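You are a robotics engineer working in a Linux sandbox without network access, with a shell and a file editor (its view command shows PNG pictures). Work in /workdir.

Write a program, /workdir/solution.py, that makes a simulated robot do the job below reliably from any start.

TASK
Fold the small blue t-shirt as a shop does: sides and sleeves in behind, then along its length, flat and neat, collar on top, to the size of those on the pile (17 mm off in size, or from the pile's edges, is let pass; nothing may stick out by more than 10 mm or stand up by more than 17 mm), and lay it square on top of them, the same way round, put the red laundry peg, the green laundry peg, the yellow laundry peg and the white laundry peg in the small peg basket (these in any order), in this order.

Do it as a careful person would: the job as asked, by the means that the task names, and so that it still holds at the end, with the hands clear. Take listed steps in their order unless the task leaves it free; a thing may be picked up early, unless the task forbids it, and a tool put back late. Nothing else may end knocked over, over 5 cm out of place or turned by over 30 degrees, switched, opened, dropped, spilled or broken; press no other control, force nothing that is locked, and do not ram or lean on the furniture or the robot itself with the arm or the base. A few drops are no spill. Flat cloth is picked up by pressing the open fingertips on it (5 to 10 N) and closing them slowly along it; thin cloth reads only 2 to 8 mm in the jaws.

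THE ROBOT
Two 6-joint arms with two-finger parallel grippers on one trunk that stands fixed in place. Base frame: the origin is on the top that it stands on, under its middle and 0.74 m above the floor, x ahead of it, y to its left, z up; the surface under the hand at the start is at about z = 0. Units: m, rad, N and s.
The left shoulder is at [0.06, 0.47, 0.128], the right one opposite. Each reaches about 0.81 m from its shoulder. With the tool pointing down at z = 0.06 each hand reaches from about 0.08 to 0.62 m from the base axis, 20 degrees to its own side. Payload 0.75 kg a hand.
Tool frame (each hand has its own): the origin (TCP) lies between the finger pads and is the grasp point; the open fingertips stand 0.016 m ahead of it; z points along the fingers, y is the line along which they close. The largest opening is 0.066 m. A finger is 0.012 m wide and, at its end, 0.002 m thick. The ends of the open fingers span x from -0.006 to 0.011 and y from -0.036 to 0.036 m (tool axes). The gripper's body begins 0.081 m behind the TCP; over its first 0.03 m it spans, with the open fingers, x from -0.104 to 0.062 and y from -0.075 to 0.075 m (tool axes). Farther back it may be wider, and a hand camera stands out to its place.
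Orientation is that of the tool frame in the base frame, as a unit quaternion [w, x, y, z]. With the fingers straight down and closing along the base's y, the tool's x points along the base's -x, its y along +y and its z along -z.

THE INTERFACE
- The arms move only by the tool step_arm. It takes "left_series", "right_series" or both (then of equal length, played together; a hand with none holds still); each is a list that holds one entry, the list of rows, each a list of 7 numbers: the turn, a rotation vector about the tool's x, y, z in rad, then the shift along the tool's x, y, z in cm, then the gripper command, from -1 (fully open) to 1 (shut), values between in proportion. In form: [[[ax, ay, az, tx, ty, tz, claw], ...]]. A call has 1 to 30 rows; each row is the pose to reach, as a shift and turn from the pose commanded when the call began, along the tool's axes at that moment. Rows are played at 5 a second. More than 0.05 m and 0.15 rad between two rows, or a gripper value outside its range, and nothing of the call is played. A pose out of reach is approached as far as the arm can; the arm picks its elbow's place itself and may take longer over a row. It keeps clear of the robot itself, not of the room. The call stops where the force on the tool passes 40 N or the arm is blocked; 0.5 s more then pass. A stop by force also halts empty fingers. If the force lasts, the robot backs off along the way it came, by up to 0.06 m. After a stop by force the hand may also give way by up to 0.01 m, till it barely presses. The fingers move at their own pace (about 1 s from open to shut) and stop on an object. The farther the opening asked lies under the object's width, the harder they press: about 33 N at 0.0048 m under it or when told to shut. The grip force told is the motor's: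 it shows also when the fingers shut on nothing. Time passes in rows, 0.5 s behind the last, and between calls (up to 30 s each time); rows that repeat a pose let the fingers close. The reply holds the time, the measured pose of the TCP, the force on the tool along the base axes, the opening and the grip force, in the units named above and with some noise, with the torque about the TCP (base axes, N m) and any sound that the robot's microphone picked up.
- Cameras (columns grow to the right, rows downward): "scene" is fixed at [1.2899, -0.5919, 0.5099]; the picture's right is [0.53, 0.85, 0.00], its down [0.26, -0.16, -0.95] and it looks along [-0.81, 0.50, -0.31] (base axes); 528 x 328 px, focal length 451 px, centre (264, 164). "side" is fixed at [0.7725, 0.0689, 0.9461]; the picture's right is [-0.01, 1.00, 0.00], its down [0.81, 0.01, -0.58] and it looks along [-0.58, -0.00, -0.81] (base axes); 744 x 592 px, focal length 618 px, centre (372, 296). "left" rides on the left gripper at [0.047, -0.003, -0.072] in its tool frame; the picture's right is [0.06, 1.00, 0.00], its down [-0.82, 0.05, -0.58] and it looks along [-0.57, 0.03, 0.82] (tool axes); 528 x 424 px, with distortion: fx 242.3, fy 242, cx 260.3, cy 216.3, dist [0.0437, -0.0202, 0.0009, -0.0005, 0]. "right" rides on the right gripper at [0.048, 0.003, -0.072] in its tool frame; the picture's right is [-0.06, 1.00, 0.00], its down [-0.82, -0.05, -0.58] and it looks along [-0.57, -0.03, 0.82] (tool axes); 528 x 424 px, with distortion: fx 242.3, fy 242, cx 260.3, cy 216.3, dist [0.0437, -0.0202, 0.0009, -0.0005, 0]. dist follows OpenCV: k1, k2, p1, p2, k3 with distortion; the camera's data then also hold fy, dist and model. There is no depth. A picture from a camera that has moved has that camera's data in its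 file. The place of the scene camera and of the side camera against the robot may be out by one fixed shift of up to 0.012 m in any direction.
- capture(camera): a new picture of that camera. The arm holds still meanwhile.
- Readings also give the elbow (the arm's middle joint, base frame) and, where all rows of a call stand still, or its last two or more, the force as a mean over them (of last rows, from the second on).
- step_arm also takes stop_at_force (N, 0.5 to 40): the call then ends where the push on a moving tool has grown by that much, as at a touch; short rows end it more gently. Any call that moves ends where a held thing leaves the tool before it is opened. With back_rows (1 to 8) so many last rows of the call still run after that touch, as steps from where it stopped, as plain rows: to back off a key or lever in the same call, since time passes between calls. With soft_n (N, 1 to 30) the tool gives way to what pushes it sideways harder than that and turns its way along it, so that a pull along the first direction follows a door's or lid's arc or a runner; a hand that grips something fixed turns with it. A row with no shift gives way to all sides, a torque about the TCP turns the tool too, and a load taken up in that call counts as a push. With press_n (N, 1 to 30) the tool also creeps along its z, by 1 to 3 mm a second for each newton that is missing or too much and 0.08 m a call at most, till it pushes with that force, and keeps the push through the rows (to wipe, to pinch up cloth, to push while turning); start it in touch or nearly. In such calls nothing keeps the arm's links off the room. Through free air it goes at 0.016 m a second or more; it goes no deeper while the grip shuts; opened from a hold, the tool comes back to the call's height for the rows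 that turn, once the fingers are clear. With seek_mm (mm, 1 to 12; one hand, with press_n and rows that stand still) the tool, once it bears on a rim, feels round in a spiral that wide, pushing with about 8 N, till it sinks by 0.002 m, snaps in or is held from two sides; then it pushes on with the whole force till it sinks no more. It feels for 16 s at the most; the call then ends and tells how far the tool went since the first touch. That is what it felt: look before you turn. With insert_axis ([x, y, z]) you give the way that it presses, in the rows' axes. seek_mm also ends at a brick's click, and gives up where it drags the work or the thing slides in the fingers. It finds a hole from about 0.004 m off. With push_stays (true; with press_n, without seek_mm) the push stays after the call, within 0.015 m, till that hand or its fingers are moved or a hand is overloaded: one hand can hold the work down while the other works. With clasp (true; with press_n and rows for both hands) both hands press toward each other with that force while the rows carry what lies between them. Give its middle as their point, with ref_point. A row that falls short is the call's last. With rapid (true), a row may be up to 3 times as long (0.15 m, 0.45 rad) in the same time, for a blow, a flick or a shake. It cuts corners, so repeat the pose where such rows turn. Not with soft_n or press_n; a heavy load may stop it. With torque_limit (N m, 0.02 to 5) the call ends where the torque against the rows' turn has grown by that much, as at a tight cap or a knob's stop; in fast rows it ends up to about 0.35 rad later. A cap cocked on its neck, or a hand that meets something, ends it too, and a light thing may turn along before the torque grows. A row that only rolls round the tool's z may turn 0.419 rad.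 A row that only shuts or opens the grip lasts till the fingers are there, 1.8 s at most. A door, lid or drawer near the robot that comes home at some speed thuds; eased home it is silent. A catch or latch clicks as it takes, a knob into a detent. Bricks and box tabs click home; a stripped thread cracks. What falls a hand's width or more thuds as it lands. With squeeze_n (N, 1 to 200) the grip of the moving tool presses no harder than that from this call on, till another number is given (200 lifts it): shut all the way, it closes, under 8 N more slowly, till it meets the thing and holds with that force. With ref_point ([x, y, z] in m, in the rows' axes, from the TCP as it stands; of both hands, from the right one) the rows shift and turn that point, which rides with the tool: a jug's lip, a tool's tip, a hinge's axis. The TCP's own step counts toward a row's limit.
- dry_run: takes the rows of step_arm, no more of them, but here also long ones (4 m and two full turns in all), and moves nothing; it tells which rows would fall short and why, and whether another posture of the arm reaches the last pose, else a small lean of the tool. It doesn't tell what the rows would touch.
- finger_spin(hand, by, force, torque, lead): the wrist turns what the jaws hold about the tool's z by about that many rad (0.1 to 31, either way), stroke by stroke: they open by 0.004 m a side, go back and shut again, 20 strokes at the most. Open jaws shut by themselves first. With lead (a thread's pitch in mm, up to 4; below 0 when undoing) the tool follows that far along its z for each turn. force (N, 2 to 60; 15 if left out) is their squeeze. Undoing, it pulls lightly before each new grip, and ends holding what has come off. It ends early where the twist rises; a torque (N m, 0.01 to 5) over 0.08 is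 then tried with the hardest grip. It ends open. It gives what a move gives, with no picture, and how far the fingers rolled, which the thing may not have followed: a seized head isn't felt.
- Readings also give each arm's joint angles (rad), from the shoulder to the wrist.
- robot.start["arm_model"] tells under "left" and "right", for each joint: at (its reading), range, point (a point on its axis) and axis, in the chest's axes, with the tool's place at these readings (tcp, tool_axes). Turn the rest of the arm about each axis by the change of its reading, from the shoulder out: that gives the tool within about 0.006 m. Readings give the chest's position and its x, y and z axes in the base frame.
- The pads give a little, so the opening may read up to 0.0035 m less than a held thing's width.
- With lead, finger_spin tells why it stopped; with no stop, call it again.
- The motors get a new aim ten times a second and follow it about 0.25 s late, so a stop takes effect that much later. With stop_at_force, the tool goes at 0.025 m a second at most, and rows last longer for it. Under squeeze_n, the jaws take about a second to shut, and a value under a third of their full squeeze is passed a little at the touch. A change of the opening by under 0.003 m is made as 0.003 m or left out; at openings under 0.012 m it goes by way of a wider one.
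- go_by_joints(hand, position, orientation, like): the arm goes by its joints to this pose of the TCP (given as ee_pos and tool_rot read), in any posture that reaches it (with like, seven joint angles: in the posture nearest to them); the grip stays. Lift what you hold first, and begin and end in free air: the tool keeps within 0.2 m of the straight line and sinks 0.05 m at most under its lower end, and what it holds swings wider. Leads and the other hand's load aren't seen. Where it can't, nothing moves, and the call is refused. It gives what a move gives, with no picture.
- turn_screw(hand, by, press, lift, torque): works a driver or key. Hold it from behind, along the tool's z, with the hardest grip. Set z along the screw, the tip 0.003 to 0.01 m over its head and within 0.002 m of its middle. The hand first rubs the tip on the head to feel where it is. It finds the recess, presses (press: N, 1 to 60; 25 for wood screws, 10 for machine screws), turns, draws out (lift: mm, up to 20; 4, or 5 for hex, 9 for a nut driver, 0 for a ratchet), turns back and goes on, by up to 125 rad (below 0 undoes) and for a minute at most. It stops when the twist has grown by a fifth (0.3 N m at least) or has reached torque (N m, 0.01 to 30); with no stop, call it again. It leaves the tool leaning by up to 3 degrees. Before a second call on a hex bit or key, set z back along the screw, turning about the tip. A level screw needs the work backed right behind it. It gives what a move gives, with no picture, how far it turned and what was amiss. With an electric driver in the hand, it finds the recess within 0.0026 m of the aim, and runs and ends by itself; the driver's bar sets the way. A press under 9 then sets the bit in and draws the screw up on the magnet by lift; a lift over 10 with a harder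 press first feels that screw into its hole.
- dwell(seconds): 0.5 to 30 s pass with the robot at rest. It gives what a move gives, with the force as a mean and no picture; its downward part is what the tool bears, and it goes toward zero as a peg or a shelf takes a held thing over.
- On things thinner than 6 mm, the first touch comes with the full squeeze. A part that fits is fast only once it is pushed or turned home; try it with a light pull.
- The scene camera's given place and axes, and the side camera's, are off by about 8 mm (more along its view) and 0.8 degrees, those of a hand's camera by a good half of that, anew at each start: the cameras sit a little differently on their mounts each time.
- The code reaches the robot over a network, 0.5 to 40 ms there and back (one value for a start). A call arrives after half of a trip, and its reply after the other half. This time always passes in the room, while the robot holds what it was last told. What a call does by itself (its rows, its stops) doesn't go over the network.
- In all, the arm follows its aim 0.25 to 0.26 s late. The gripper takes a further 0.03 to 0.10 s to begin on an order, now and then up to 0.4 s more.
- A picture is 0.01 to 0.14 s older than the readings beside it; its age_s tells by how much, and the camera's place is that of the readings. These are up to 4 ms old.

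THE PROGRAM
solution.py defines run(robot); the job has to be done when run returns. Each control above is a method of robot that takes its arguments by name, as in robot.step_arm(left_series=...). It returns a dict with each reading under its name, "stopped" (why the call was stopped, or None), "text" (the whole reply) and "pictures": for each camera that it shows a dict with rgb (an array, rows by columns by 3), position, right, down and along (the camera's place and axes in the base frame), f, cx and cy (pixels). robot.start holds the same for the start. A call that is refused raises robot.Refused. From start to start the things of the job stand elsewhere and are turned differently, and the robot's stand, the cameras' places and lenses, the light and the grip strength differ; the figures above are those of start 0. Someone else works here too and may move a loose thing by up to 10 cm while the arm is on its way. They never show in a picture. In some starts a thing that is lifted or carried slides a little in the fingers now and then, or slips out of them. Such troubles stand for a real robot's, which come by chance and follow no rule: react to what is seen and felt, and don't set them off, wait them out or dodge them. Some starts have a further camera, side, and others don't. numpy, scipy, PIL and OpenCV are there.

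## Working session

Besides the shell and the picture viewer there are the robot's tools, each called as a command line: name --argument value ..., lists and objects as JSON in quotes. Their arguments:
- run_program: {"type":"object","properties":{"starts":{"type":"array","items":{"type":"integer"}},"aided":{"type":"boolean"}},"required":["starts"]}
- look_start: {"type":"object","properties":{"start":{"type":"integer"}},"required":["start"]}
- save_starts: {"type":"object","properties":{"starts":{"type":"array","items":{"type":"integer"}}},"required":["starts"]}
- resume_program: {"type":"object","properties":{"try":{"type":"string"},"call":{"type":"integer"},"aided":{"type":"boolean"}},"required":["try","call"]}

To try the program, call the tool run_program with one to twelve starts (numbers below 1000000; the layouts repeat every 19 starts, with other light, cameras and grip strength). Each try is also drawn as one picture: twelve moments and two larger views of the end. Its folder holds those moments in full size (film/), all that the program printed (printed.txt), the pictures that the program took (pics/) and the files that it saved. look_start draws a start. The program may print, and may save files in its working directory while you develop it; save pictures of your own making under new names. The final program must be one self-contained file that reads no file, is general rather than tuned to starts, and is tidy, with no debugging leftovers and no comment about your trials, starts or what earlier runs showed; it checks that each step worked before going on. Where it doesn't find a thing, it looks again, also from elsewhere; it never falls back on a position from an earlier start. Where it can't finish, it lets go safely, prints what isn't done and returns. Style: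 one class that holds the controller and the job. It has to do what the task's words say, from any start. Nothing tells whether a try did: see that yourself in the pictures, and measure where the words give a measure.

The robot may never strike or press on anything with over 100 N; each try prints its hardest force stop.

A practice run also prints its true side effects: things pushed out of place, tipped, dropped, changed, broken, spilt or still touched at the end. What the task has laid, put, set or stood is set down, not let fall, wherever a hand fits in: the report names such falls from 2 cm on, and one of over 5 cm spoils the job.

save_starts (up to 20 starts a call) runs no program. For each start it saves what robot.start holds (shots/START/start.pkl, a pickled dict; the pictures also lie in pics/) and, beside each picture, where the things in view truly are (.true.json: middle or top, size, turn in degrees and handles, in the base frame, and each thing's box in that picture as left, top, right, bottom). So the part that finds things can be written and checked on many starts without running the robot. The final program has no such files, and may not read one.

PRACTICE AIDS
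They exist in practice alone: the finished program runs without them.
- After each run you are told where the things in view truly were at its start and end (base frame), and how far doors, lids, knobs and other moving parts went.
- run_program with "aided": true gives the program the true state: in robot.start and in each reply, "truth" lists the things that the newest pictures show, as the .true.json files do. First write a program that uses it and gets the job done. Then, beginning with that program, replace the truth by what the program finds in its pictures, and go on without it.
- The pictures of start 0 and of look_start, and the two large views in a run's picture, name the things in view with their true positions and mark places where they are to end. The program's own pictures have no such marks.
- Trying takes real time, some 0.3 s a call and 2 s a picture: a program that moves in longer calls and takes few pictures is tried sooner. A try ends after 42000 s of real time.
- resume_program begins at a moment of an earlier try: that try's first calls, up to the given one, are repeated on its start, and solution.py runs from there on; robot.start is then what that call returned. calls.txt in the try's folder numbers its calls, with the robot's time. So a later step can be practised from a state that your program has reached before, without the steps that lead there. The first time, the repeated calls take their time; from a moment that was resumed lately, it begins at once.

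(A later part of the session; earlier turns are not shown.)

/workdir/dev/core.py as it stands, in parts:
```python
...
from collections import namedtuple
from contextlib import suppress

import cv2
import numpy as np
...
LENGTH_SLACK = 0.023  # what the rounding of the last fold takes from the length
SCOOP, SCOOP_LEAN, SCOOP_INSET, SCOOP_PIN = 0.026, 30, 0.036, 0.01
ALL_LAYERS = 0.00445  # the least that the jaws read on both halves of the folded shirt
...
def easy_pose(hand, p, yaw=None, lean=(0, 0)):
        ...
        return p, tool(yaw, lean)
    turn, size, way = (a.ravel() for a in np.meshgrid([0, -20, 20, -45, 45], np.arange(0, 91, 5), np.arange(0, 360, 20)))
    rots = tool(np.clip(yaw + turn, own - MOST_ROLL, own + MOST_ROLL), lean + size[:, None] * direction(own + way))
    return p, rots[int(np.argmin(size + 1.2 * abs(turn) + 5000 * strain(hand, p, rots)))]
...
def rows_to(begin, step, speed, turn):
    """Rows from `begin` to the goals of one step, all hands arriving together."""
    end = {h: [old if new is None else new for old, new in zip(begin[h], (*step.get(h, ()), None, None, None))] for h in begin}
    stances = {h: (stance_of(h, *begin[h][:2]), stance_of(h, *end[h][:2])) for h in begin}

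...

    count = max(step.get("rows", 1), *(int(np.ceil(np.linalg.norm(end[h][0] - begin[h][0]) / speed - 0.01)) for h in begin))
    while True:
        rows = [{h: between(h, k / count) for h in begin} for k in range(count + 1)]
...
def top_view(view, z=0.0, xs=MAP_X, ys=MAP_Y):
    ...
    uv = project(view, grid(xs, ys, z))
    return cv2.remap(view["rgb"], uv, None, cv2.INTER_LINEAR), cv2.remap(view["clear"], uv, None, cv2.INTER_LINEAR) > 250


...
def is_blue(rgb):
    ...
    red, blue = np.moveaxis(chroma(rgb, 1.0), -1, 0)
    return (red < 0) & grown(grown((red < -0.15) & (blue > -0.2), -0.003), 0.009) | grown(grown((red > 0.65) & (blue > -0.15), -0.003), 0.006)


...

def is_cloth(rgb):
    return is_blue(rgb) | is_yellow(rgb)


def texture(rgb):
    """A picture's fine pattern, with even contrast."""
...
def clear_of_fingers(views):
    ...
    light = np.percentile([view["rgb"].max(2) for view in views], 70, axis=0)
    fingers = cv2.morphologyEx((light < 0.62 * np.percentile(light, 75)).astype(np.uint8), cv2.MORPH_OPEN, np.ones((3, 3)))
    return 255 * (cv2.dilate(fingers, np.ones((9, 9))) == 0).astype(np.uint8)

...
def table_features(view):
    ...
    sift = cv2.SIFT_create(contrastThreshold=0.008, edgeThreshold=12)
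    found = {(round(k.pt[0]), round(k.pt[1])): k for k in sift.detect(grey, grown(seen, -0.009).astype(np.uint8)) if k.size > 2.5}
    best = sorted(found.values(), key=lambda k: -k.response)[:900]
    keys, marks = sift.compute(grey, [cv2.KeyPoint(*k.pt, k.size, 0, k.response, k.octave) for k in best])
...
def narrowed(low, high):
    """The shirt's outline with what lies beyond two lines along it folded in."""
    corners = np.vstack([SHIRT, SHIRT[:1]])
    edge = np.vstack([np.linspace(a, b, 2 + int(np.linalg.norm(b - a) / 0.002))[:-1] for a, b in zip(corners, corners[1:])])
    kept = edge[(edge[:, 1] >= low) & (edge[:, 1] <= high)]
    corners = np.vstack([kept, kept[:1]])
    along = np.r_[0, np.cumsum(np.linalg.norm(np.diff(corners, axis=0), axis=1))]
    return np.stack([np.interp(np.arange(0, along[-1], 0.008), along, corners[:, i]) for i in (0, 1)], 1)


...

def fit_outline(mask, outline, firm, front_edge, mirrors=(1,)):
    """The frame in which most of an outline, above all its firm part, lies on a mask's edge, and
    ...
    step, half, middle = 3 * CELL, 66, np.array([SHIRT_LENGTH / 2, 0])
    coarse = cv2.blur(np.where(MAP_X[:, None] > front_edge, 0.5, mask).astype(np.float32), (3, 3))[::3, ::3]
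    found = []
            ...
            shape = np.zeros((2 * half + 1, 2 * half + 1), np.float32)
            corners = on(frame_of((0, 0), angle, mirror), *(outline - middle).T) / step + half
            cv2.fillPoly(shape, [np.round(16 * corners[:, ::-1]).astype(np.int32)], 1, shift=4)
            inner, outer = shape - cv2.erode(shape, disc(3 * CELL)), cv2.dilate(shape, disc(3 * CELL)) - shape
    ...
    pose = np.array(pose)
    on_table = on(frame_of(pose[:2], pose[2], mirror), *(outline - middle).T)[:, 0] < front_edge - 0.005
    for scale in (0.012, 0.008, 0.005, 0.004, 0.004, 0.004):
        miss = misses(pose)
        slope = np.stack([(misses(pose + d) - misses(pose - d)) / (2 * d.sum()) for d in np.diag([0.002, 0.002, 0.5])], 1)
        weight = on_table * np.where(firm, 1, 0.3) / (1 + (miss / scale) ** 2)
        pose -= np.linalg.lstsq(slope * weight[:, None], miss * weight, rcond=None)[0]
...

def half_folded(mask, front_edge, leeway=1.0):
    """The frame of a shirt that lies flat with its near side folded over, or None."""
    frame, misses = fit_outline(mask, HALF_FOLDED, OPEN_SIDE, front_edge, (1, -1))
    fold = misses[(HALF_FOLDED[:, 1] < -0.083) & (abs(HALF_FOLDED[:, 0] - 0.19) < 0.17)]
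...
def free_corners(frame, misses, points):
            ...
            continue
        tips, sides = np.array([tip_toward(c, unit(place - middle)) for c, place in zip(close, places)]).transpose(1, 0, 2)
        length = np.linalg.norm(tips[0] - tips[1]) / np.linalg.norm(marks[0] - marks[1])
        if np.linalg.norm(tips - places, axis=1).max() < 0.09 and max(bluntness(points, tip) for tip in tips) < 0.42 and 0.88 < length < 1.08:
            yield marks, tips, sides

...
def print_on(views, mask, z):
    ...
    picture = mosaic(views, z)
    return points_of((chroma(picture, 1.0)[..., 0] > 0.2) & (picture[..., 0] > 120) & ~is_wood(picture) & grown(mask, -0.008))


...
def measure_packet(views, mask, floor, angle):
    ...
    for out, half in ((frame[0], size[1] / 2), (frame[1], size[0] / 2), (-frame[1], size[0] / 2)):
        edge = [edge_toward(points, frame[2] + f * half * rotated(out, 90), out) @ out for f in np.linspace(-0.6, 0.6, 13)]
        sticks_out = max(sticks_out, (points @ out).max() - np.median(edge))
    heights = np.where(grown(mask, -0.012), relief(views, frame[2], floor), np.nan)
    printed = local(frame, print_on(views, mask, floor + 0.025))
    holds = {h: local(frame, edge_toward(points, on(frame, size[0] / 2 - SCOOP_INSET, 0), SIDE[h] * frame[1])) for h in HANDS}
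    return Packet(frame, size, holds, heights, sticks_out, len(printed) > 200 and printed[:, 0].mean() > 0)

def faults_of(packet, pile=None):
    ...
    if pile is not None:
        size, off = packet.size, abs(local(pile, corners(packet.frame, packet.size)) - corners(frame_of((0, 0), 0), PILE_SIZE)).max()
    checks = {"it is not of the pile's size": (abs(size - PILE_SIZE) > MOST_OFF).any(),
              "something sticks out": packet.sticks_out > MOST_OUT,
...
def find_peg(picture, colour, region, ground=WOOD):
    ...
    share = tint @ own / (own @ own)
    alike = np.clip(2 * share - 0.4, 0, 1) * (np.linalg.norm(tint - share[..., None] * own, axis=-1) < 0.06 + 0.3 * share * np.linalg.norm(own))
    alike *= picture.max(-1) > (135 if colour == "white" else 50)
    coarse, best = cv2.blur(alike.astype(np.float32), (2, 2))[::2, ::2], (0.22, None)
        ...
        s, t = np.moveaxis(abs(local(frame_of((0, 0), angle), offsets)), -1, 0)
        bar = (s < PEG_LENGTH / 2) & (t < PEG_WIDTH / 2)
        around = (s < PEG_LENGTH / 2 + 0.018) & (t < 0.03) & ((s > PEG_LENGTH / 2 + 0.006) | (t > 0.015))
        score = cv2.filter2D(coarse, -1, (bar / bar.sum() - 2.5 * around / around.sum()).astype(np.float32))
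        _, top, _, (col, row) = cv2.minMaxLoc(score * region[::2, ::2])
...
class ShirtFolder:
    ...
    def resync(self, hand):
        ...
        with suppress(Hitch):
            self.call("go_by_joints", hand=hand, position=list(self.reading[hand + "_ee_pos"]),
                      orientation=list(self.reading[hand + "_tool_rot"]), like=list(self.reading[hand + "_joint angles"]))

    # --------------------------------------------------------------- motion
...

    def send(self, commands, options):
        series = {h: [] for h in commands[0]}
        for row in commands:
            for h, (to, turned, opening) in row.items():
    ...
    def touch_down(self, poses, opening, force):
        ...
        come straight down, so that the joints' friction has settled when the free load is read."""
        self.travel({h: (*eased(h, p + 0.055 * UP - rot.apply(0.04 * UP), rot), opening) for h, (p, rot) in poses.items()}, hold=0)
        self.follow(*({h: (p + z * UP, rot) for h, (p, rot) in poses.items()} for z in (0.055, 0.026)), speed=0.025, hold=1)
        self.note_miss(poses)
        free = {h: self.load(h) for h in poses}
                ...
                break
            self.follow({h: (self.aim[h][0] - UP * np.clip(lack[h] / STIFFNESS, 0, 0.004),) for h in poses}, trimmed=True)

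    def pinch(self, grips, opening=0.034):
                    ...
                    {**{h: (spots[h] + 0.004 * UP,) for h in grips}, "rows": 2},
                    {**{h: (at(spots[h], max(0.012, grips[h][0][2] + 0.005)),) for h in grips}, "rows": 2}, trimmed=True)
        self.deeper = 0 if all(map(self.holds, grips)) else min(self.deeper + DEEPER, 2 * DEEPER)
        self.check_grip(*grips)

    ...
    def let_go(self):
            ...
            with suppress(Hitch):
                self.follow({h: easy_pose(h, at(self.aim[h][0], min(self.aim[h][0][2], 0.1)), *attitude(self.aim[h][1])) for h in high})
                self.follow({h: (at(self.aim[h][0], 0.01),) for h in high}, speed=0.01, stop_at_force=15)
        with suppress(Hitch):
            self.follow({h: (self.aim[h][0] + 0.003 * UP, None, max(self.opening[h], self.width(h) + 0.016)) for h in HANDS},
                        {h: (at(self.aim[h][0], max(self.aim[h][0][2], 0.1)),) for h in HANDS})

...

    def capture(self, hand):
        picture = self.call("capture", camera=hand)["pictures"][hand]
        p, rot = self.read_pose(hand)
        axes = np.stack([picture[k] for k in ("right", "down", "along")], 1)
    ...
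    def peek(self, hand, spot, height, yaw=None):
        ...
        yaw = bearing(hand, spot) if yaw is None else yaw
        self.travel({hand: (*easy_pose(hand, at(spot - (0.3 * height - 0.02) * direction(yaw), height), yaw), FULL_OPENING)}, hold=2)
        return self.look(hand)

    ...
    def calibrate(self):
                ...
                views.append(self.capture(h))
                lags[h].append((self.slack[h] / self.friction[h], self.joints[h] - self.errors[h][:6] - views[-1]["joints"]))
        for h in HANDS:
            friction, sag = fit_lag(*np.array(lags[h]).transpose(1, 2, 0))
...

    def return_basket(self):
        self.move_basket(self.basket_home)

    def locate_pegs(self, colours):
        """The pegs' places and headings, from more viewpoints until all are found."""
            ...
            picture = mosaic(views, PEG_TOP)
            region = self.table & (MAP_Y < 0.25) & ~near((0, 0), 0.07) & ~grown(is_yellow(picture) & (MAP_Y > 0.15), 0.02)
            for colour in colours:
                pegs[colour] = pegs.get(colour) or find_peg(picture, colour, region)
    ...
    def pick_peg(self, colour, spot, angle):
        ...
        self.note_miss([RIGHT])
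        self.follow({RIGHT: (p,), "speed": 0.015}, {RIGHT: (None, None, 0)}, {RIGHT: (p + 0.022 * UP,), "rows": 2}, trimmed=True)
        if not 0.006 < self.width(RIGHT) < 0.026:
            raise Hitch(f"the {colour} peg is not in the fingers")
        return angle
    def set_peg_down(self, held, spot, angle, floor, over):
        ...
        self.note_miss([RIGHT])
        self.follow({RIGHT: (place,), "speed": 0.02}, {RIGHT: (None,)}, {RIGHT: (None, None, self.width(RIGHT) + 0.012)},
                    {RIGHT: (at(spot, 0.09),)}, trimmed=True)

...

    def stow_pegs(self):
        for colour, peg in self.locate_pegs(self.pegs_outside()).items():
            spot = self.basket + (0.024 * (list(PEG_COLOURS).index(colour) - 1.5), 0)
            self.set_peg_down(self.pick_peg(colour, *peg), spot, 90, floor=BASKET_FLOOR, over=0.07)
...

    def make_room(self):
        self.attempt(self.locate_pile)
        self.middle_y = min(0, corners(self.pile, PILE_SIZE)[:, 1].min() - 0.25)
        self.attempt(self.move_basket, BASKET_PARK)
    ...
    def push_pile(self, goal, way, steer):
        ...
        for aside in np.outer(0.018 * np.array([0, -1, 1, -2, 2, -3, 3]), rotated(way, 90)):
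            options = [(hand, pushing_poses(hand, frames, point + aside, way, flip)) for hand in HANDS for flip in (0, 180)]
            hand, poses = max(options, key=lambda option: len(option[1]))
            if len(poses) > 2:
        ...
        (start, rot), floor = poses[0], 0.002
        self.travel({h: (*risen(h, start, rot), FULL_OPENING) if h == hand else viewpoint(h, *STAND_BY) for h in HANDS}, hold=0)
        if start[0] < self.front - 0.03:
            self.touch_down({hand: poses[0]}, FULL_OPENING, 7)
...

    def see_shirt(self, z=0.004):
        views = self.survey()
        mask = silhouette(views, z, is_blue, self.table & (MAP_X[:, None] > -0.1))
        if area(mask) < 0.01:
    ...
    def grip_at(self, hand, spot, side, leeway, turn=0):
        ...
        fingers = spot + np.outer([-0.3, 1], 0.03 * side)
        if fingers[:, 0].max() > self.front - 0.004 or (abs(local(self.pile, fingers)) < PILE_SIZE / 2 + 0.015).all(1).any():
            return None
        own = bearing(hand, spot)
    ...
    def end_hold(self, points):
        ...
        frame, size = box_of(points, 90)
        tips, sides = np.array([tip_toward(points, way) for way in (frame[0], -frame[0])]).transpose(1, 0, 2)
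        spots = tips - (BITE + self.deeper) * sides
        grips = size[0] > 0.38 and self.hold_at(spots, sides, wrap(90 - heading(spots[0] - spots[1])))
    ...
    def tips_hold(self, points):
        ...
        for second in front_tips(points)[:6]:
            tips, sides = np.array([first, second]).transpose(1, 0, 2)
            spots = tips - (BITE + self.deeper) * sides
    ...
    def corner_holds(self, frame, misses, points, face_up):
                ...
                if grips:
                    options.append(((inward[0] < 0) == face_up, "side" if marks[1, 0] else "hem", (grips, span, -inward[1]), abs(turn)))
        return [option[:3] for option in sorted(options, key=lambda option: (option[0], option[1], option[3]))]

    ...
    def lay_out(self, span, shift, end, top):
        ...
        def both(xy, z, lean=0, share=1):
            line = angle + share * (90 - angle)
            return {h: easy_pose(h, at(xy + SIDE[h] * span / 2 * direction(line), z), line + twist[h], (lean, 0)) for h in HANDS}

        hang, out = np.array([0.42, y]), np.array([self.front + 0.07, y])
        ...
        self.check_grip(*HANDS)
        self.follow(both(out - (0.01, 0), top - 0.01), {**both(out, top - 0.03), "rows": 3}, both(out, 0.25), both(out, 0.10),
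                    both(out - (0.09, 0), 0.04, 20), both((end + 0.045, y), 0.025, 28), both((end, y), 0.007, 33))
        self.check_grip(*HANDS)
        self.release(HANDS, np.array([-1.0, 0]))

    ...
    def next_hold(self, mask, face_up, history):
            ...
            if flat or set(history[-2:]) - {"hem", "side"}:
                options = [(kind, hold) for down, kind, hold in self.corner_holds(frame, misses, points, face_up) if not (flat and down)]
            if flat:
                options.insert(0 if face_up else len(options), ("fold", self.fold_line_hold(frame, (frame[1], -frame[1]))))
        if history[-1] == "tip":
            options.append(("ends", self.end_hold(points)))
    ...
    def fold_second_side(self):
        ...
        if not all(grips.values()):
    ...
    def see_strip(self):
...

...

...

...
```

```bash
cd /workdir/dev && cp core.py core_038.py && cat > e50.py <<'E'
from ed import *
sub(A,
('''    turn, size, way = (a.ravel() for a in np.meshgrid([0, -20, 20, -45, 45], np.arange(0, 91, 5), np.arange(0, 360, 20)))
''','''    choices = np.meshgrid([0, -20, 20, -45, 45], np.arange(0, 91, 5), np.arange(0, 360, 20))
    turn, size, way = (a.ravel() for a in choices)
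'''),
('''    end = {h: [old if new is None else new for old, new in zip(begin[h], (*step.get(h, ()), None, None, None))] for h in begin}
''','''    end = {h: [old if new is None else new for old, new in zip_longest(begin[h], step.get(h, ()))] for h in begin}
'''),
('''    count = max(step.get("rows", 1), *(int(np.ceil(np.linalg.norm(end[h][0] - begin[h][0]) / speed - 0.01)) for h in begin))
''','''    length = max(np.linalg.norm(end[h][0] - begin[h][0]) for h in begin)
    count = max(step.get("rows", 1), int(np.ceil(length / speed - 0.01)))
'''),
('from contextlib import suppress\n','from contextlib import suppress\nfrom itertools import zip_longest\n'),
)
sub(B,
('''    return cv2.remap(view["rgb"], uv, None, cv2.INTER_LINEAR), cv2.remap(view["clear"], uv, None, cv2.INTER_LINEAR) > 250
''','''    picture, clear = (cv2.remap(view[layer], uv, None, cv2.INTER_LINEAR) for layer in ("rgb", "clear"))
    return picture, clear > 250
'''),
('''    return (red < 0) & grown(grown((red < -0.15) & (blue > -0.2), -0.003), 0.009) | grown(grown((red > 0.65) & (blue > -0.15), -0.003), 0.006)
''','''    cloth = (red < 0) & grown(grown((red < -0.15) & (blue > -0.2), -0.003), 0.009)
    return cloth | grown(grown((red > 0.65) & (blue > -0.15), -0.003), 0.006)
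'''),
('''def is_cloth(rgb):
    return is_blue(rgb) | is_yellow(rgb)


''',''),
('''    fingers = cv2.morphologyEx((light < 0.62 * np.percentile(light, 75)).astype(np.uint8), cv2.MORPH_OPEN, np.ones((3, 3)))
''','''    dark = (light < 0.62 * np.percentile(light, 75)).astype(np.uint8)
    fingers = cv2.morphologyEx(dark, cv2.MORPH_OPEN, np.ones((3, 3)))
'''),
('''    found = {(round(k.pt[0]), round(k.pt[1])): k for k in sift.detect(grey, grown(seen, -0.009).astype(np.uint8)) if k.size > 2.5}
''','''    detected = sift.detect(grey, grown(seen, -0.009).astype(np.uint8))
    found = {(round(k.pt[0]), round(k.pt[1])): k for k in detected if k.size > 2.5}
'''),
('''    corners = np.vstack([SHIRT, SHIRT[:1]])
    edge = np.vstack([np.linspace(a, b, 2 + int(np.linalg.norm(b - a) / 0.002))[:-1] for a, b in zip(corners, corners[1:])])
''','''    loop = np.vstack([SHIRT, SHIRT[:1]])
    edge = np.vstack([np.linspace(a, b, 2 + int(np.linalg.norm(b - a) / 0.002))[:-1] for a, b in zip(loop, loop[1:])])
'''),
('''    corners = np.vstack([kept, kept[:1]])
    along = np.r_[0, np.cumsum(np.linalg.norm(np.diff(corners, axis=0), axis=1))]
    return np.stack([np.interp(np.arange(0, along[-1], 0.008), along, corners[:, i]) for i in (0, 1)], 1)
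''','''    loop = np.vstack([kept, kept[:1]])
    along = np.r_[0, np.cumsum(np.linalg.norm(np.diff(loop, axis=0), axis=1))]
    return np.stack([np.interp(np.arange(0, along[-1], 0.008), along, loop[:, i]) for i in (0, 1)], 1)
'''),
('def fit_outline(mask, outline, firm, front_edge, mirrors','def fit_outline(mask, outline, firm, front, mirrors'),
('MAP_X[:, None] > front_edge, 0.5','MAP_X[:, None] > front, 0.5'),
('''            corners = on(frame_of((0, 0), angle, mirror), *(outline - middle).T) / step + half
            cv2.fillPoly(shape, [np.round(16 * corners[:, ::-1])''','''            cells = on(frame_of((0, 0), angle, mirror), *(outline - middle).T) / step + half
            cv2.fillPoly(shape, [np.round(16 * cells[:, ::-1])'''),
('[:, 0] < front_edge - 0.005','[:, 0] < front - 0.005'),
('''    for scale in (0.012, 0.008, 0.005, 0.004, 0.004, 0.004):
        miss = misses(pose)
        slope = np.stack([(misses(pose + d) - misses(pose - d)) / (2 * d.sum()) for d in np.diag([0.002, 0.002, 0.5])], 1)
''','''    nudges = np.diag([0.002, 0.002, 0.5])
    for scale in (0.012, 0.008, 0.005, 0.004, 0.004, 0.004):
        miss = misses(pose)
        slope = np.stack([(misses(pose + d) - misses(pose - d)) / (2 * d.sum()) for d in nudges], 1)
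'''),
('def half_folded(mask, front_edge, leeway','def half_folded(mask, front, leeway'),
('OPEN_SIDE, front_edge, (1, -1))','OPEN_SIDE, front, (1, -1))'),
('''        tips, sides = np.array([tip_toward(c, unit(place - middle)) for c, place in zip(close, places)]).transpose(1, 0, 2)
''','''        tips, sides = np.stack([tip_toward(c, unit(place - middle)) for c, place in zip(close, places)], 1)
'''),
('''        if np.linalg.norm(tips - places, axis=1).max() < 0.09 and max(bluntness(points, tip) for tip in tips) < 0.42 and 0.88 < length < 1.08:
''','''        sharp = max(bluntness(points, tip) for tip in tips) < 0.42
        if sharp and np.linalg.norm(tips - places, axis=1).max() < 0.09 and 0.88 < length < 1.08:
'''),
('''    return points_of((chroma(picture, 1.0)[..., 0] > 0.2) & (picture[..., 0] > 120) & ~is_wood(picture) & grown(mask, -0.008))
''','''    warm = (chroma(picture, 1.0)[..., 0] > 0.2) & (picture[..., 0] > 120)
    return points_of(warm & ~is_wood(picture) & grown(mask, -0.008))
'''),
('''        edge = [edge_toward(points, frame[2] + f * half * rotated(out, 90), out) @ out for f in np.linspace(-0.6, 0.6, 13)]
''','''        starts = frame[2] + np.outer(np.linspace(-0.6, 0.6, 13) * half, rotated(out, 90))
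        edge = [edge_toward(points, start, out) @ out for start in starts]
'''),
('''    holds = {h: local(frame, edge_toward(points, on(frame, size[0] / 2 - SCOOP_INSET, 0), SIDE[h] * frame[1])) for h in HANDS}
''','''    near_fold = on(frame, size[0] / 2 - SCOOP_INSET, 0)
    holds = {h: local(frame, edge_toward(points, near_fold, SIDE[h] * frame[1])) for h in HANDS}
'''),
('''        size, off = packet.size, abs(local(pile, corners(packet.frame, packet.size)) - corners(frame_of((0, 0), 0), PILE_SIZE)).max()
''','''        size = packet.size
        off = abs(local(pile, corners(packet.frame, size)) - corners(frame_of((0, 0), 0), PILE_SIZE)).max()
'''),
('''    alike = np.clip(2 * share - 0.4, 0, 1) * (np.linalg.norm(tint - share[..., None] * own, axis=-1) < 0.06 + 0.3 * share * np.linalg.norm(own))
''','''    stray = np.linalg.norm(tint - share[..., None] * own, axis=-1)
    alike = np.clip(2 * share - 0.4, 0, 1) * (stray < 0.06 + 0.3 * share * np.linalg.norm(own))
'''),
('        bar = (s < PEG_LENGTH / 2) & (t < PEG_WIDTH / 2)\n','        body = (s < PEG_LENGTH / 2) & (t < PEG_WIDTH / 2)\n'),
('(bar / bar.sum() - 2.5','(body / body.sum() - 2.5'),
)
sub(C,
('''            self.call("go_by_joints", hand=hand, position=list(self.reading[hand + "_ee_pos"]),
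                      orientation=list(self.reading[hand + "_tool_rot"]), like=list(self.reading[hand + "_joint angles"]))
''','''            p, rot, joints = (list(self.reading[f"{hand}_{key}"]) for key in ("ee_pos", "tool_rot", "joint angles"))
            self.call("go_by_joints", hand=hand, position=p, orientation=rot, like=joints)
'''),
('''        self.travel({h: (*eased(h, p + 0.055 * UP - rot.apply(0.04 * UP), rot), opening) for h, (p, rot) in poses.items()}, hold=0)
        self.follow(*({h: (p + z * UP, rot) for h, (p, rot) in poses.items()} for z in (0.055, 0.026)), speed=0.025, hold=1)
''','''        high, low = ({h: (p + z * UP, rot) for h, (p, rot) in poses.items()} for z in (0.055, 0.026))
        self.travel({h: (*eased(h, p - rot.apply(0.04 * UP), rot), opening) for h, (p, rot) in high.items()}, hold=0)
        self.follow(high, low, speed=0.025, hold=1)
'''),
('''            self.follow({h: (self.aim[h][0] - UP * np.clip(lack[h] / STIFFNESS, 0, 0.004),) for h in poses}, trimmed=True)
''','''            sink = {h: np.clip(lack[h] / STIFFNESS, 0, 0.004) for h in poses}
            self.follow({h: (self.aim[h][0] - sink[h] * UP,) for h in poses}, trimmed=True)
'''),
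('''                    {**{h: (at(spots[h], max(0.012, grips[h][0][2] + 0.005)),) for h in grips}, "rows": 2}, trimmed=True)
''','''                    {**{h: (at(spots[h], max(0.012, grips[h][0][2] + 0.005)),) for h in grips}, "rows": 2},
                    trimmed=True)
'''),
('''                self.follow({h: easy_pose(h, at(self.aim[h][0], min(self.aim[h][0][2], 0.1)), *attitude(self.aim[h][1])) for h in high})
''','''                lowered = {h: at(self.aim[h][0], min(self.aim[h][0][2], 0.1)) for h in high}
                self.follow({h: easy_pose(h, lowered[h], *attitude(self.aim[h][1])) for h in high})
'''),
('''            self.follow({h: (self.aim[h][0] + 0.003 * UP, None, max(self.opening[h], self.width(h) + 0.016)) for h in HANDS},
''','''            wider = {h: max(self.opening[h], self.width(h) + 0.016) for h in HANDS}
            self.follow({h: (self.aim[h][0] + 0.003 * UP, None, wider[h]) for h in HANDS},
'''),
('''        self.travel({hand: (*easy_pose(hand, at(spot - (0.3 * height - 0.02) * direction(yaw), height), yaw), FULL_OPENING)}, hold=2)
''','''        p = at(spot - (0.3 * height - 0.02) * direction(yaw), height)
        self.travel({hand: (*easy_pose(hand, p, yaw), FULL_OPENING)}, hold=2)
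'''),
('''                lags[h].append((self.slack[h] / self.friction[h], self.joints[h] - self.errors[h][:6] - views[-1]["joints"]))
''','''                lag = self.joints[h] - self.errors[h][:6] - views[-1]["joints"]
                lags[h].append((self.slack[h] / self.friction[h], lag))
'''),
('''    def send(self, commands, options):
''','''    def send(self, commands, options):
        """Play commanded poses in one call; a stop or a large shortfall is a hitch."""
'''),
('''    def capture(self, hand):
''','''    def capture(self, hand):
        """A hand camera's picture, with the arm's joint angles and the camera's place on the hand."""
'''),
)
sub(D,
('''            region = self.table & (MAP_Y < 0.25) & ~near((0, 0), 0.07) & ~grown(is_yellow(picture) & (MAP_Y > 0.15), 0.02)
''','''            pile = grown(is_yellow(picture) & (MAP_Y > 0.15), 0.02)
            region = self.table & (MAP_Y < 0.25) & ~near((0, 0), 0.07) & ~pile
'''),
('''        self.follow({RIGHT: (p,), "speed": 0.015}, {RIGHT: (None, None, 0)}, {RIGHT: (p + 0.022 * UP,), "rows": 2}, trimmed=True)
''','''        self.follow({RIGHT: (p,), "speed": 0.015}, {RIGHT: (None, None, 0)},
                    {RIGHT: (p + 0.022 * UP,), "rows": 2}, trimmed=True)
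'''),
('''{RIGHT: (None,)}, {RIGHT: (None, None, self.width(RIGHT) + 0.012)},
                    {RIGHT: (at(spot, 0.09),)}''','''{RIGHT: (None,)},
                    {RIGHT: (None, None, self.width(RIGHT) + 0.012)}, {RIGHT: (at(spot, 0.09),)}'''),
('''            options = [(hand, pushing_poses(hand, frames, point + aside, way, flip)) for hand in HANDS for flip in (0, 180)]
''','''            options = [(h, pushing_poses(h, frames, point + aside, way, flip)) for h in HANDS for flip in (0, 180)]
'''),
('''        self.travel({h: (*risen(h, start, rot), FULL_OPENING) if h == hand else viewpoint(h, *STAND_BY) for h in HANDS}, hold=0)
''','''        waiting = {h: viewpoint(h, *STAND_BY) for h in HANDS}
        self.travel({**waiting, hand: (*risen(hand, start, rot), FULL_OPENING)}, hold=0)
'''),
('''        if fingers[:, 0].max() > self.front - 0.004 or (abs(local(self.pile, fingers)) < PILE_SIZE / 2 + 0.015).all(1).any():
''','''        on_pile = (abs(local(self.pile, fingers)) < PILE_SIZE / 2 + 0.015).all(1).any()
        if on_pile or fingers[:, 0].max() > self.front - 0.004:
'''),
('''        tips, sides = np.array([tip_toward(points, way) for way in (frame[0], -frame[0])]).transpose(1, 0, 2)
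''','''        tips, sides = np.stack([tip_toward(points, way) for way in (frame[0], -frame[0])], 1)
'''),
('tips, sides = np.array([first, second]).transpose(1, 0, 2)','tips, sides = np.stack([first, second], 1)'),
('''                    options.append(((inward[0] < 0) == face_up, "side" if marks[1, 0] else "hem", (grips, span, -inward[1]), abs(turn)))
''','''                    kind = "side" if marks[1, 0] else "hem"
                    options.append(((inward[0] < 0) == face_up, kind, (grips, span, -inward[1]), abs(turn)))
'''),
('''            return {h: easy_pose(h, at(xy + SIDE[h] * span / 2 * direction(line), z), line + twist[h], (lean, 0)) for h in HANDS}
''','''            half = span / 2 * direction(line)
            return {h: easy_pose(h, at(xy + SIDE[h] * half, z), line + twist[h], (lean, 0)) for h in HANDS}
'''),
('''        self.follow(both(out - (0.01, 0), top - 0.01), {**both(out, top - 0.03), "rows": 3}, both(out, 0.25), both(out, 0.10),
                    both(out - (0.09, 0), 0.04, 20), both((end + 0.045, y), 0.025, 28), both((end, y), 0.007, 33))
''','''        self.follow(both(out - (0.01, 0), top - 0.01), {**both(out, top - 0.03), "rows": 3},
                    both(out, 0.25), both(out, 0.10), both(out - (0.09, 0), 0.04, 20),
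                    both((end + 0.045, y), 0.025, 28), both((end, y), 0.007, 33))
'''),
('''                options = [(kind, hold) for down, kind, hold in self.corner_holds(frame, misses, points, face_up) if not (flat and down)]
''','''                holds = self.corner_holds(frame, misses, points, face_up)
                options = [(kind, hold) for down, kind, hold in holds if not (flat and down)]
'''),
('''                options.insert(0 if face_up else len(options), ("fold", self.fold_line_hold(frame, (frame[1], -frame[1]))))
''','''                fold = "fold", self.fold_line_hold(frame, (frame[1], -frame[1]))
                options.insert(0 if face_up else len(options), fold)
'''),
('''        folded = local(frame, np.array([edge_toward(points, on(frame, s, 0), -out) for s in np.linspace(0.04, 0.36, 9)]))
        crease = np.polyfit(*folded.T, 1)''','''        folded = np.array([edge_toward(points, on(frame, s, 0), -out) for s in np.linspace(0.04, 0.36, 9)])
        crease = np.polyfit(*local(frame, folded).T, 1)'''),
('''        spots = sorted([edge_toward(points, hem + 0.016 * frame[0], out) - bite * out, sleeve - bite * out], key=lambda xy: -xy[1])
''','''        corner = edge_toward(points, hem + 0.016 * frame[0], out)
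        spots = sorted([corner - bite * out, sleeve - bite * out], key=lambda xy: -xy[1])
'''),
('''        hem = np.median([edge_toward(points, on(frame, 0, t), -frame[0]) @ frame[0] for t in (-0.06, -0.04, 0.04, 0.06)])
        frame[2] += (hem - frame[2] @ frame[0]) * frame[0]
''','''        hem = [edge_toward(points, on(frame, 0, t), -frame[0]) @ frame[0] for t in (-0.06, -0.04, 0.04, 0.06)]
        frame[2] += (np.median(hem) - frame[2] @ frame[0]) * frame[0]
'''),
('''                middle = start + (end - start) * (min(1, 1.6 * f), f * f) + (0.02 * np.sin(np.pi * f) * abs(turn) / 90, 0)
                steps.append({h: easy_pose(h, at(middle + rotated(spot - start, f * turn), self.aim[h][0][2]), attitude(grips[h][1])[0] + f * turn)
                              for h, spot in zip(hands, spots)})
''','''                bulge = 0.02 * np.sin(np.pi * f) * abs(turn) / 90
                middle = start + (end - start) * (min(1, 1.6 * f), f * f) + (bulge, 0)
                steps.append({h: easy_pose(h, at(middle + rotated(spot - start, f * turn), self.aim[h][0][2]),
                                           attitude(grips[h][1])[0] + f * turn) for h, spot in zip(hands, spots)})
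'''),
('''            return {h: (at(on(frame, s, t * SIDE[h]), z), tip * tool(angle - 90 * SIDE[h], 28 * direction(angle - 90 * SIDE[h]))) for h in HANDS}
''','''            yaws = {h: angle - 90 * SIDE[h] for h in HANDS}
            return {h: (at(on(frame, s, t * SIDE[h]), z), tip * tool(yaws[h], 28 * direction(yaws[h]))) for h in HANDS}
'''),
('''        arc = ((0.065, 0.08, 0.4), (0.22, 0.12, 0.65), (0.475, 0.13, 0.9), (0.755, 0.10, 1), (0.91, 0.06, 1), (1, 0.028, 1))
        self.follow({**both(pulled, 0.035, 8), "speed": 0.025}, *(both(pulled + f * (end - pulled), z, share * last) for f, z, share in arc),
                    speed=0.03, trimmed=True)
''','''        arc = [both(pulled + f * (end - pulled), z, share * last) for f, z, share in FOLD_ARC]
        self.follow({**both(pulled, 0.035, 8), "speed": 0.025}, *arc, speed=0.03, trimmed=True)
'''),
('''        shares, heights = zip((0, 0.07), (0.12, 0.105), (0.3, 0.115), (0.5, 0.115), (0.7, 0.10), (0.85, 0.08), (0.95, 0.068))
''','''        shares, heights = zip(*DRAG_ARC)
'''),
('''    def see_shirt(self, z=0.004):
''','''    def see_shirt(self, z=0.004):
        """Views of the shirt, and its silhouette at a height."""
'''),
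('''    def return_basket(self):
        self.move_basket(self.basket_home)
''','''    def return_basket(self):
        if self.basket_home is not None:
            self.move_basket(self.basket_home)
'''),
('''    def stow_pegs(self):
''','''    def stow_pegs(self):
        """Lay the pegs side by side in the basket."""
'''),
('''    def make_room(self):
''','''    def make_room(self):
        """Clear the middle of the table, where the shirt is spread."""
'''),
('''    def fold_and_stack(self):
''','''    # --------------------------------------------------------------- the job

    def fold_and_stack(self):
'''),
)
sub(A,
('''SCOOP, SCOOP_LEAN,''','''# The ways of the shoulders onto the hem and of the shirt onto the pile: share of the way, height, share of the lean.
FOLD_ARC = ((0.065, 0.08, 0.4), (0.22, 0.12, 0.65), (0.475, 0.13, 0.9), (0.755, 0.1, 1), (0.91, 0.06, 1), (1, 0.028, 1))
DRAG_ARC = ((0, 0.07), (0.12, 0.105), (0.3, 0.115), (0.5, 0.115), (0.7, 0.1), (0.85, 0.08), (0.95, 0.068))
SCOOP, SCOOP_LEAN,'''))
between(D,'    def do_job(self):','def run(robot):','''    def put_shirt_away(self):
        self.make_room()
        self.attempt(self.fold_and_stack, tries=MOST_ROUNDS, afresh=True)

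    def do_job(self):
        """Do the steps in their order, and tell of those that could not be done."""
        try:
            self.attempt(self.calibrate)
        except Hitch:
            print("Not done: the shirt is not folded, and the pegs are not in the basket.")
            return
        steps = [("the shirt does not lie neatly folded on the pile", self.put_shirt_away, 1),
                 ("the pile is not back in its place", self.return_pile, 4),
                 ("the basket is not back in its place", self.return_basket, 4),
                 ("not all pegs are in the basket", self.stow_pegs, 6)]
        for failure, step, tries in steps:
            try:
                self.attempt(step, tries=tries)
            except Hitch:
                print(f"Not done: {failure}.")
        with suppress(Hitch):
            self.travel({h: viewpoint(h, *STAND_BY) for h in HANDS})


''')
E
python3 e50.py && bash mk.sh && awk 'length>120{print NR": "$0}' core.py; cat fake2.py
```

```text
1724 core.py
import sys,pickle; sys.path.insert(0,'/workdir/dev')
from fake import *
rng=np.random.default_rng(int(sys.argv[1]))
class F(ShirtFolder):
    def __init__(s,front,pile):
        super().__init__(Robot()); s.friction={h:np.zeros(6)+1e-9 for h in HANDS}; s.sag={h:np.zeros(6) for h in HANDS}; s.log=[]; s.front=front; s.pile=pile; s.middle_y=0; s.worst=0
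        s.travel({h:viewpoint(h,*STAND_BY) for h in HANDS})
    def look(s,h): return None
    def locate_pile(s): s.robot.tag='loc'; s.inspect(s.pile[2],.033,[(.03,0),(-.03,0)])
    def push_pile(s,*a):
        s.robot.tag='push'; old=s.pile; super().push_pile(*a); d=np.linalg.norm(s.pile[2]-old[2])
        s.pile=frame_of(s.pile[2]+rng.normal(size=2)*(.003+.01*d),heading(s.pile[0])+rng.normal()*(1+8*d)); s.worst=max(s.worst,s.pile[2][0]-s.front)
        s.log.append(f"{'L' if s.aim[LEFT][0][2]<.2 else 'R'}{np.round(s.pile[2]*100).astype(int).tolist()}{heading(s.pile[0]):.0f}".replace(' ',''))
    def turn_strip(s): return frame_of((np.clip(s.front-.455,.054,.075),0),0)
    def check_grip(s,*h): s.ends=s.aim[LEFT][0][0]
    def see_packet(s,spot,floor=0):
        s.robot.tag='insp'; s.inspect(spot,floor+.02); s.robot.tag='lay'; return Packet(s.pile if floor else frame_of((s.ends0+.062,0),0),np.array([.229,.19]),{h:(.078,.086*SIDE[h]) for h in HANDS},np.zeros(3),0,True)
bad=0
for n,front,pile in pickle.load(open('piles.pkl','rb'))[:19]:
    c=F(front,pile)
    try:
        c.robot.tag='len'; c.fold_length(); c.ends0=c.ends+.008*(front>.48); pk=c.see_packet(np.array([.18,0])); c.fetch_pile(pk); c.attempt(c.lay_on_pile,pk.frame[2]); c.make_neat(c.pile[2],c.pile); c.log.append('*'); c.attempt(c.return_pile)
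    except Exception as e: print(n,'FAIL',repr(e),traceback.extract_tb(e.__traceback__)[-1].lineno)
    if len(sys.argv)>2 or np.linalg.norm(c.pile[2]-pile[2])>.03 or len(c.log)>int(__import__('os').environ.get('N',30)): print(n,'%.2f'%front,np.round(pile[2]*100).astype(int),'%.0f'%heading(pile[0]),*c.log,'miss',np.round(1000*local(pile,c.pile[2])),'|',*[f'{k[0][:6]}.{k[1]}.{k[2]} {v}'.replace(', ',',').replace('.0,',',') for k,v in c.robot.worst.items() if v>.005])
```

```bash
cd /workdir/dev && python3 - <<'E'
from ed import *
sub(A,('''FOLD_ARC = ((0.065, 0.08, 0.4), (0.22, 0.12, 0.65), (0.475, 0.13, 0.9), (0.755, 0.1, 1), (0.91, 0.06, 1), (1, 0.028, 1))''','''FOLD_ARC = ((0.065, 0.08, 0.4), (0.22, 0.12, 0.65), (0.475, 0.13, 0.9), (0.755, 0.1, 1), (0.91, 0.06, 1), (1, 0.028, 1))'''))
E
cat fake.py; cat rec.py; sed -n 1,20p off.py
```

```text
"""kinematic dry run of the job over the 19 layouts with scripted cloth"""
import sys,json,glob,traceback; sys.path.insert(0,'/workdir/dev')
import core; from core import *
np.set_printoptions(precision=3,suppress=True,linewidth=200)
from off import cell,mont
ims=[]
def truth(n):
    T={}
    for f in glob.glob(f'/workdir/shots/{n}/pics/*.true.json'):
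        d=json.load(open(f)); d=d if isinstance(d,list) else next(v for v in d.values() if isinstance(v,list))
        for t in d:
            if 'centre' in t: T[t['name']]=t
    T.setdefault('folded yellow t-shirt',dict(centre=[.27+.005*n,.56-.012*n,0],yaw=90+[-30,18,0][n%3]))
    return T
class Robot:
    class Refused(Exception): pass
    def __init__(s):
        s.P={LEFT:(np.array([.396,.469,.19]),tool(0)),RIGHT:(np.array([.28,-.31,.34]),tool(0))}; s.w={h:.066 for h in HANDS}; s.held=.003; s.clock=0; s.worst={}; s.where={}; s.tag=''; s.start=s.reply()
    def reply(s):
        r=dict(stopped=None,text='',clock=s.clock)
        for h in HANDS:
            p,rot=s.P[h]; x,y,z,w=rot.as_quat(); low=p[2]-abs(rot.apply([0,1,0])[2])*s.w[h]/2
            r.update({h+'_ee_pos':p-FINGERTIP*rot.apply(UP),h+'_tool_rot':np.array([w,x,y,z]),h+'_gripper_width':s.w[h],h+'_gripper_force':0,h+'_ft_force':np.array([0,0,max(0,2500*(.003-low))]),h+'_joint angles':np.zeros(7)})
        return r
    def go_by_joints(s,**k): return s.reply()
    def step_arm(s,rapid=False,stop_at_force=None,press_n=None,**k):
        for key,(rows,) in k.items():
            h=key[:-7]; p0,r0=s.P[h]; t0=p0-FINGERTIP*r0.apply(UP); last=np.zeros(6); assert len(rows)<=30
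            for row in rows:
                row=np.array(row); sc=3 if rapid else 1
                assert np.linalg.norm(row[3:6]-last[3:])<=5*sc,('shift',s.tag); assert (Rot.from_rotvec(last[:3]).inv()*Rot.from_rotvec(row[:3])).magnitude()<=.15*sc,('turn',s.tag); last=row[:6]
                rot=r0*Rot.from_rotvec(row[:3]); p=t0+r0.apply(row[3:6]/100)+FINGERTIP*rot.apply(UP); s.check(h,p,rot)
            s.P[h]=p,rot; s.w[h]=max(s.held,(1-row[6])*.033)
        s.clock+=len(rows)*.2+.5
        if min(np.linalg.norm(a-b)-ra-rb for a,ra in zip(balls_of(*s.P[LEFT]),HAND_BALLS[:,3]) for b,rb in zip(balls_of(*s.P[RIGHT]),HAND_BALLS[:,3]))<.01: s.worst[s.tag,'both','hands']=1
        return s.reply()
    def check(s,h,p,rot):
        for k,v in limits(h,p,rot).items():
            if v>s.worst.get((s.tag,h[0],k),0): s.worst[s.tag,h[0],k]=round(float(v),3); s.where[s.tag,h[0],k]=np.round(p,2).tolist(),np.round(stance_of(h,p,rot)).tolist()
def limits(h,p,rot):
    q,span=joints_of(h,p,rot); B=balls_of(p,rot); R=HAND_BALLS[:,3]; w,sh=B[-1,:2],SHOULDER[h][:2]; f=np.clip(-(w-sh)@sh/((w-sh)@(w-sh)),0,1)
    return dict(span=span-.59,near=.18-span,pitchlo=.15-q[4],pitchhi=q[4]-2.17,twist=abs(q[3])-2.2,roll=abs(q[5])-2.98,mast=(R+.028-np.hypot(B[:,0],B[:,1])).max(),arm=.06-np.linalg.norm(sh+f*(w-sh)),table=(R-B[:,2]).max(),
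                basket=((R+.053-B[:,2])*(np.linalg.norm(B[:,:2]-BASKET_PARK,axis=1)<.095+R*.7)).max())
def poly(P):
    m=np.zeros((len(MAP_X),len(MAP_Y)),np.uint8); cv2.fillPoly(m,[np.round((P-(MAP_X[0],MAP_Y[0]))/CELL)[:,::-1].astype(np.int32)],1); return m>0
class Fake(ShirtFolder):
    def __init__(s,n):
        s.n=n; s.T=truth(n); super().__init__(Robot()); s.friction={h:np.zeros(6)+1e-9 for h in HANDS}; s.sag={h:np.zeros(6) for h in HANDS}; s.log=[]
        s.pegs={c:(np.array(s.T[c+' laundry peg']['centre'][:2]),s.T[c+' laundry peg']['yaw']) for c in PEG_COLOURS}; s.bk=np.array(s.T['small peg basket']['centre'][:2])
        s.F=frame_of(s.T['small blue t-shirt']['centre'][:2],0); s.shape=np.array([(0,-.11),(.04,-.1),(.12,0),(.05,.1),(-.08,.03)]); s.up=n%2==0; s.k=0
        core.find_peg=lambda pic,c,*a: s.pegs[c]; core.mosaic=lambda *a: np.zeros((len(MAP_X),len(MAP_Y),3),np.uint8); core.find_basket=lambda *a: s.bk.copy(); core.print_on=lambda *a: [0]*500*s.up
    def attempt(s,step,*a,**k):
        old=s.robot.tag; s.robot.tag=step.__name__
        try: return step(*a)
        finally: s.robot.tag=old
    def look(s,h): return None
    def calibrate(s): s.front=[.466,.5,.535][s.n%3]; s.table=(MAP_X[:,None]<s.front+.03)&(MAP_Y>-.56); s.travel({h:viewpoint(h,*STAND_BY) for h in HANDS})
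    def locate_pile(s):
        t=s.T['folded yellow t-shirt']; s.pile=frame_of(t['centre'][:2],wrap(t['yaw']-90,180)); s.peek(LEFT,s.pile[2],.3)
    def release(s,*a): s.at={h:s.aim[h][0][:2] for h in HANDS}; super().release(*a)
    def follow(s,*st,**k):
        if s.robot.tag=='move_basket' and s.opening[RIGHT]==0: s.bk=s.aim[RIGHT][0][:2]-.078*direction(20)
        super().follow(*st,**k)
        if s.robot.tag=='turn_strip' and s.opening[RIGHT]==0 and .009<s.aim[RIGHT][0][2]<.011: s.at={h:s.aim[h][0][:2] for h in HANDS}; s.rigid()
    def pick_peg(s,c,*a): s.c=c; s.robot.held=.016; return super().pick_peg(c,*a)
    def set_peg_down(s,held,spot,angle,**k): super().set_peg_down(held,spot,angle,**k); s.pegs[s.c]=(spot,angle); s.robot.held=.003
    def see_shirt(s,z=0):
        s.survey(); m=poly(on(s.F,*s.shape.T))&s.table; i=np.dstack([m*200]*3).astype(np.uint8); ims.append(i); return None,m
    def corner_hold(s,f,mis,*a):
        for xy,e in zip(on(f,*OUTLINE.T),mis): cv2.circle(ims[-1],cell(xy),3,(0,255,0) if abs(e)<.009 else (0,0,255),-1)
        return super().corner_hold(f,mis,*a)
    def pinch(s,g,*a): super().pinch(g,*a); s.g={h:local(s.F,s.aim[h][0][:2]) for h in g}
    def rigid(s,far=None):
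        a,b=s.g[LEFT],s.g[RIGHT]; A,B=s.at[LEFT],s.at[RIGHT]; old=np.linalg.det(s.F[:2])
        for m in ([round(old)] if far is None else (1,-1)):
            F=frame_of((0,0),heading(A-B)-m*heading(a-b),m); F[2]=(A+B)/2-on(F,*(a+b)/2)
            if far is None or on(F,*far)[0]>(A+B)[0]/2: break
        s.up^=bool(m!=round(old)); s.F=F
    def hang_out(s,p): s.log.append('hang'); super().hang_out(p); s.F=frame_of((.19,.08),heading((.2,-.435))); s.shape=np.array([(0,0),(.1,.08),(.47,0),(.12,-.08)])
    def lay_out(s,*a):
        super().lay_out(*a); s.k+=1
        if s.k==1:
            s.log.append('ends'); m=1 if s.n%4<2 else -1
            if s.n%5<3: s.g={LEFT:np.array([.01,.145]),RIGHT:np.array([.33,-.21])}; s.shape=np.vstack([SHIRT[:10],[(.22,-.12)]])
            else: s.g={LEFT:np.array([.33,.21]),RIGHT:np.array([.33,-.21])}; s.shape=np.clip(SHIRT,-1,(.35,1))
            if m<0: s.g={LEFT:s.g[RIGHT],RIGHT:s.g[LEFT]}
            s.rigid((.335,.232) if s.n%5<3 else (0,0))
        else: s.log.append({True:'hem',False:'side' if max(g[0] for g in s.g.values())<.36 else 'fold'}[bool(max(g[0] for g in s.g.values())<.1)]); s.rigid((.218,0)); s.shape=SHIRT
    def fold_first_side(s,f):
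        ok=super().fold_first_side(f)
        if ok: s.shape=narrowed(-.0945,1)*(1,-np.sign(s.g[LEFT][1]))
        return ok
    def fold_second_side(s): super().fold_second_side(); s.shape=narrowed(-.092,.092)
    def fold_length(s):
        super().fold_length(); e=s.ends; s.F=frame_of((e-.044,0),0); s.shape=np.array([(0,-.092),(0,.092),(.224,.092),(.224,-.092)]); s.log.append(f'packet x {e-.044:.3f}')
    def check_grip(s,*h): s.ends=s.aim[LEFT][0][0]; super().check_grip(*h)
if __name__=='__main__':
  for n in (map(int,sys.argv[1:]) if sys.argv[1:] else range(19)):
    c=Fake(n)
    try: c.do_job()
    except Exception as e: print(n,'FAIL',repr(e),traceback.extract_tb(e.__traceback__)[-1].lineno)
    print(n,'front',c.front,'t',round(c.robot.clock),*c.log,'|',*[f'{k[0][:6]}.{k[1]}.{k[2]} {v} {c.robot.where.get(k)}'.replace(', ',',').replace('.0,',',') for k,v in c.robot.worst.items() if v>.005])
  mont([cv2.resize(i[100:,180:700],None,fx=.3,fy=.3,interpolation=cv2.INTER_AREA) for i in ims[:40]],10,'a.png')
import pickle,glob,re,zlib,cv2,numpy as np
def read(run,cams=None,tags=None):
    out=[]
    for name in sorted(glob.glob(run+'/rec.stream*')):
        with open(name,'rb') as f:
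            while 1:
                try: r=pickle.load(f)
                except Exception: break
                if (cams is None or r['cam'] in cams) and (tags is None or r['tag'] in tags):
                    p=r.get('pic')
                    if p is not None and p['rgb'].ndim<3:
                        p['rgb']=cv2.imdecode(p['rgb'],1)[:,:,::-1].copy()
                        if 'clear' in p: p['clear']=cv2.imdecode(p['clear'],0)
                    if isinstance(r.get('mask'),bytes): r['mask']=np.frombuffer(zlib.decompress(r['mask']),np.uint8)
                    out.append(r)
    return out
def runs(g): return sorted([f[:-11] for x in g.split(',') for f in glob.glob('/workdir/runs/'+x+'/rec.stream')],key=lambda f:[int(x) for x in re.findall(r'\d+',f)])
import sys,pickle,time; sys.path.insert(0,'/workdir/dev')
from core import *
from mont import mont
np.set_printoptions(precision=3,suppress=True,linewidth=200)
def placed(view,errors):
    e=errors[view['hand']]; p,rot=pose_of(view['hand'],view['joints']+e[:6])
    return dict(view,position=p+rot.apply(view['lens']+e[6:9]),axes=(rot*Rot.from_rotvec(e[9:])).as_matrix()@view['mount'])
def load_old(run,cal=None):
    d=pickle.load(open(f'/workdir/runs/{run}/rec.pkl','rb')); c=pickle.load(open(f'/workdir/runs/{cal or run}/rec.pkl','rb'))
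    def prep(V): return [dict(placed(dict(v,lens=v['lens']-(v['lens'][2]>-.08)*FINGERTIP*UP),d['errors']),clear=d['clear'][v['hand']]) for v in V]
    C=prep(c['views']); g={h:colour_cast([v for v in C if v['hand']==h]) for h in HANDS}
    return [balanced(v,g[v['hand']]) for v in prep(d['views'])],d
def cell(xy): return tuple(np.round(((np.asarray(xy)[:2]-(MAP_X[0],MAP_Y[0]))/CELL)[::-1]).astype(int).tolist())
def outline_on(img,mask,col=(255,0,255)):
    cv2.drawContours(img,cv2.findContours(mask.astype(np.uint8),cv2.RETR_EXTERNAL,cv2.CHAIN_APPROX_NONE)[0],-1,col,1)
```

```bash
cd /workdir/dev && cat > eq.py <<'E'
# eq.py modA modB run.. : replays recorded views through two versions on the fake robot and compares their calls
import sys,pickle,importlib,io,contextlib; sys.path.insert(0,'/workdir/dev')
import numpy as np, rec as REC
from fake import Robot
class Done(Exception): pass
def play(mod,run):
    M=importlib.import_module(mod); V=[r['pic'] for r in REC.read(run,('view',))]; st=pickle.load(open(run+'/state.pkl','rb')); calls=[]
    class R(Robot):
        def step_arm(s,**k): calls.append(k); return super().step_arm(**k)
        def go_by_joints(s,**k): calls.append({a:b for a,b in k.items() if a!='hand'}); return super().go_by_joints(**k)
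    class F(M.ShirtFolder):
        def calibrate(s): s.front,s.table=st['front'],st['table']; s.travel({h:M.viewpoint(h,*M.STAND_BY) for h in M.HANDS})
        def look(s,h):
            if not V: raise Done
            v=V.pop(0)
            if v['hand']!=h: raise Done
            return v
    r=R(); r.held=.007; c=F(r); out=io.StringIO()
    with contextlib.redirect_stdout(out):
        try: c.do_job(); c.let_go()
        except Done: print('out of step')
    return calls,len(V),out.getvalue()
for run in sys.argv[3:]:
    (a,la,oa),(b,lb,ob)=(play(m,'/workdir/runs/'+run) for m in sys.argv[1:3])
    d=max(max(np.abs(np.array(x[k],float)-np.array(y[k],float)).max() if k in y and np.shape(x[k])==np.shape(y[k]) else 9 for k in x) for x,y in zip(a,b))
    print(run,len(a),len(b),'views left',la,lb,'diff',d,repr(oa[:150]),oa==ob)
E
bash mk.sh; time python3 eq.py core_038 core 038_start160 038_start154; python3 - <<'E'
import sys; sys.path.insert(0,'/workdir/dev')
import core,core_038,rec,numpy as np
V=[r['pic'] for r in rec.read('/workdir/runs/038_start160',('view',))][:8]
print(all(np.array_equal(a,b) for a,b in zip(core.table_features(V[0]),core_038.table_features(V[0]))),np.array_equal(core.clear_of_fingers(V),core_038.clear_of_fingers(V)))
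E
```

```text
1724 core.py
038_start160 298 298 views left 17 17 diff 0.0 'fetch_pile: the pile is not in full view\nfetch_pile: the pile is not in full view\nfetch_pile: the pile is not in full view\nfetch_pile: the pile is not' True
038_start154 295 295 views left 23 23 diff 0.0 'fetch_pile: the pile is not in full view\nfetch_pile: the pile is not in full view\nfetch_pile: the pile is not in full view\nfetch_pile: the pile is not' True
True True
real	1m0.409s
user	1m0.544s
sys	0m1.573s
```

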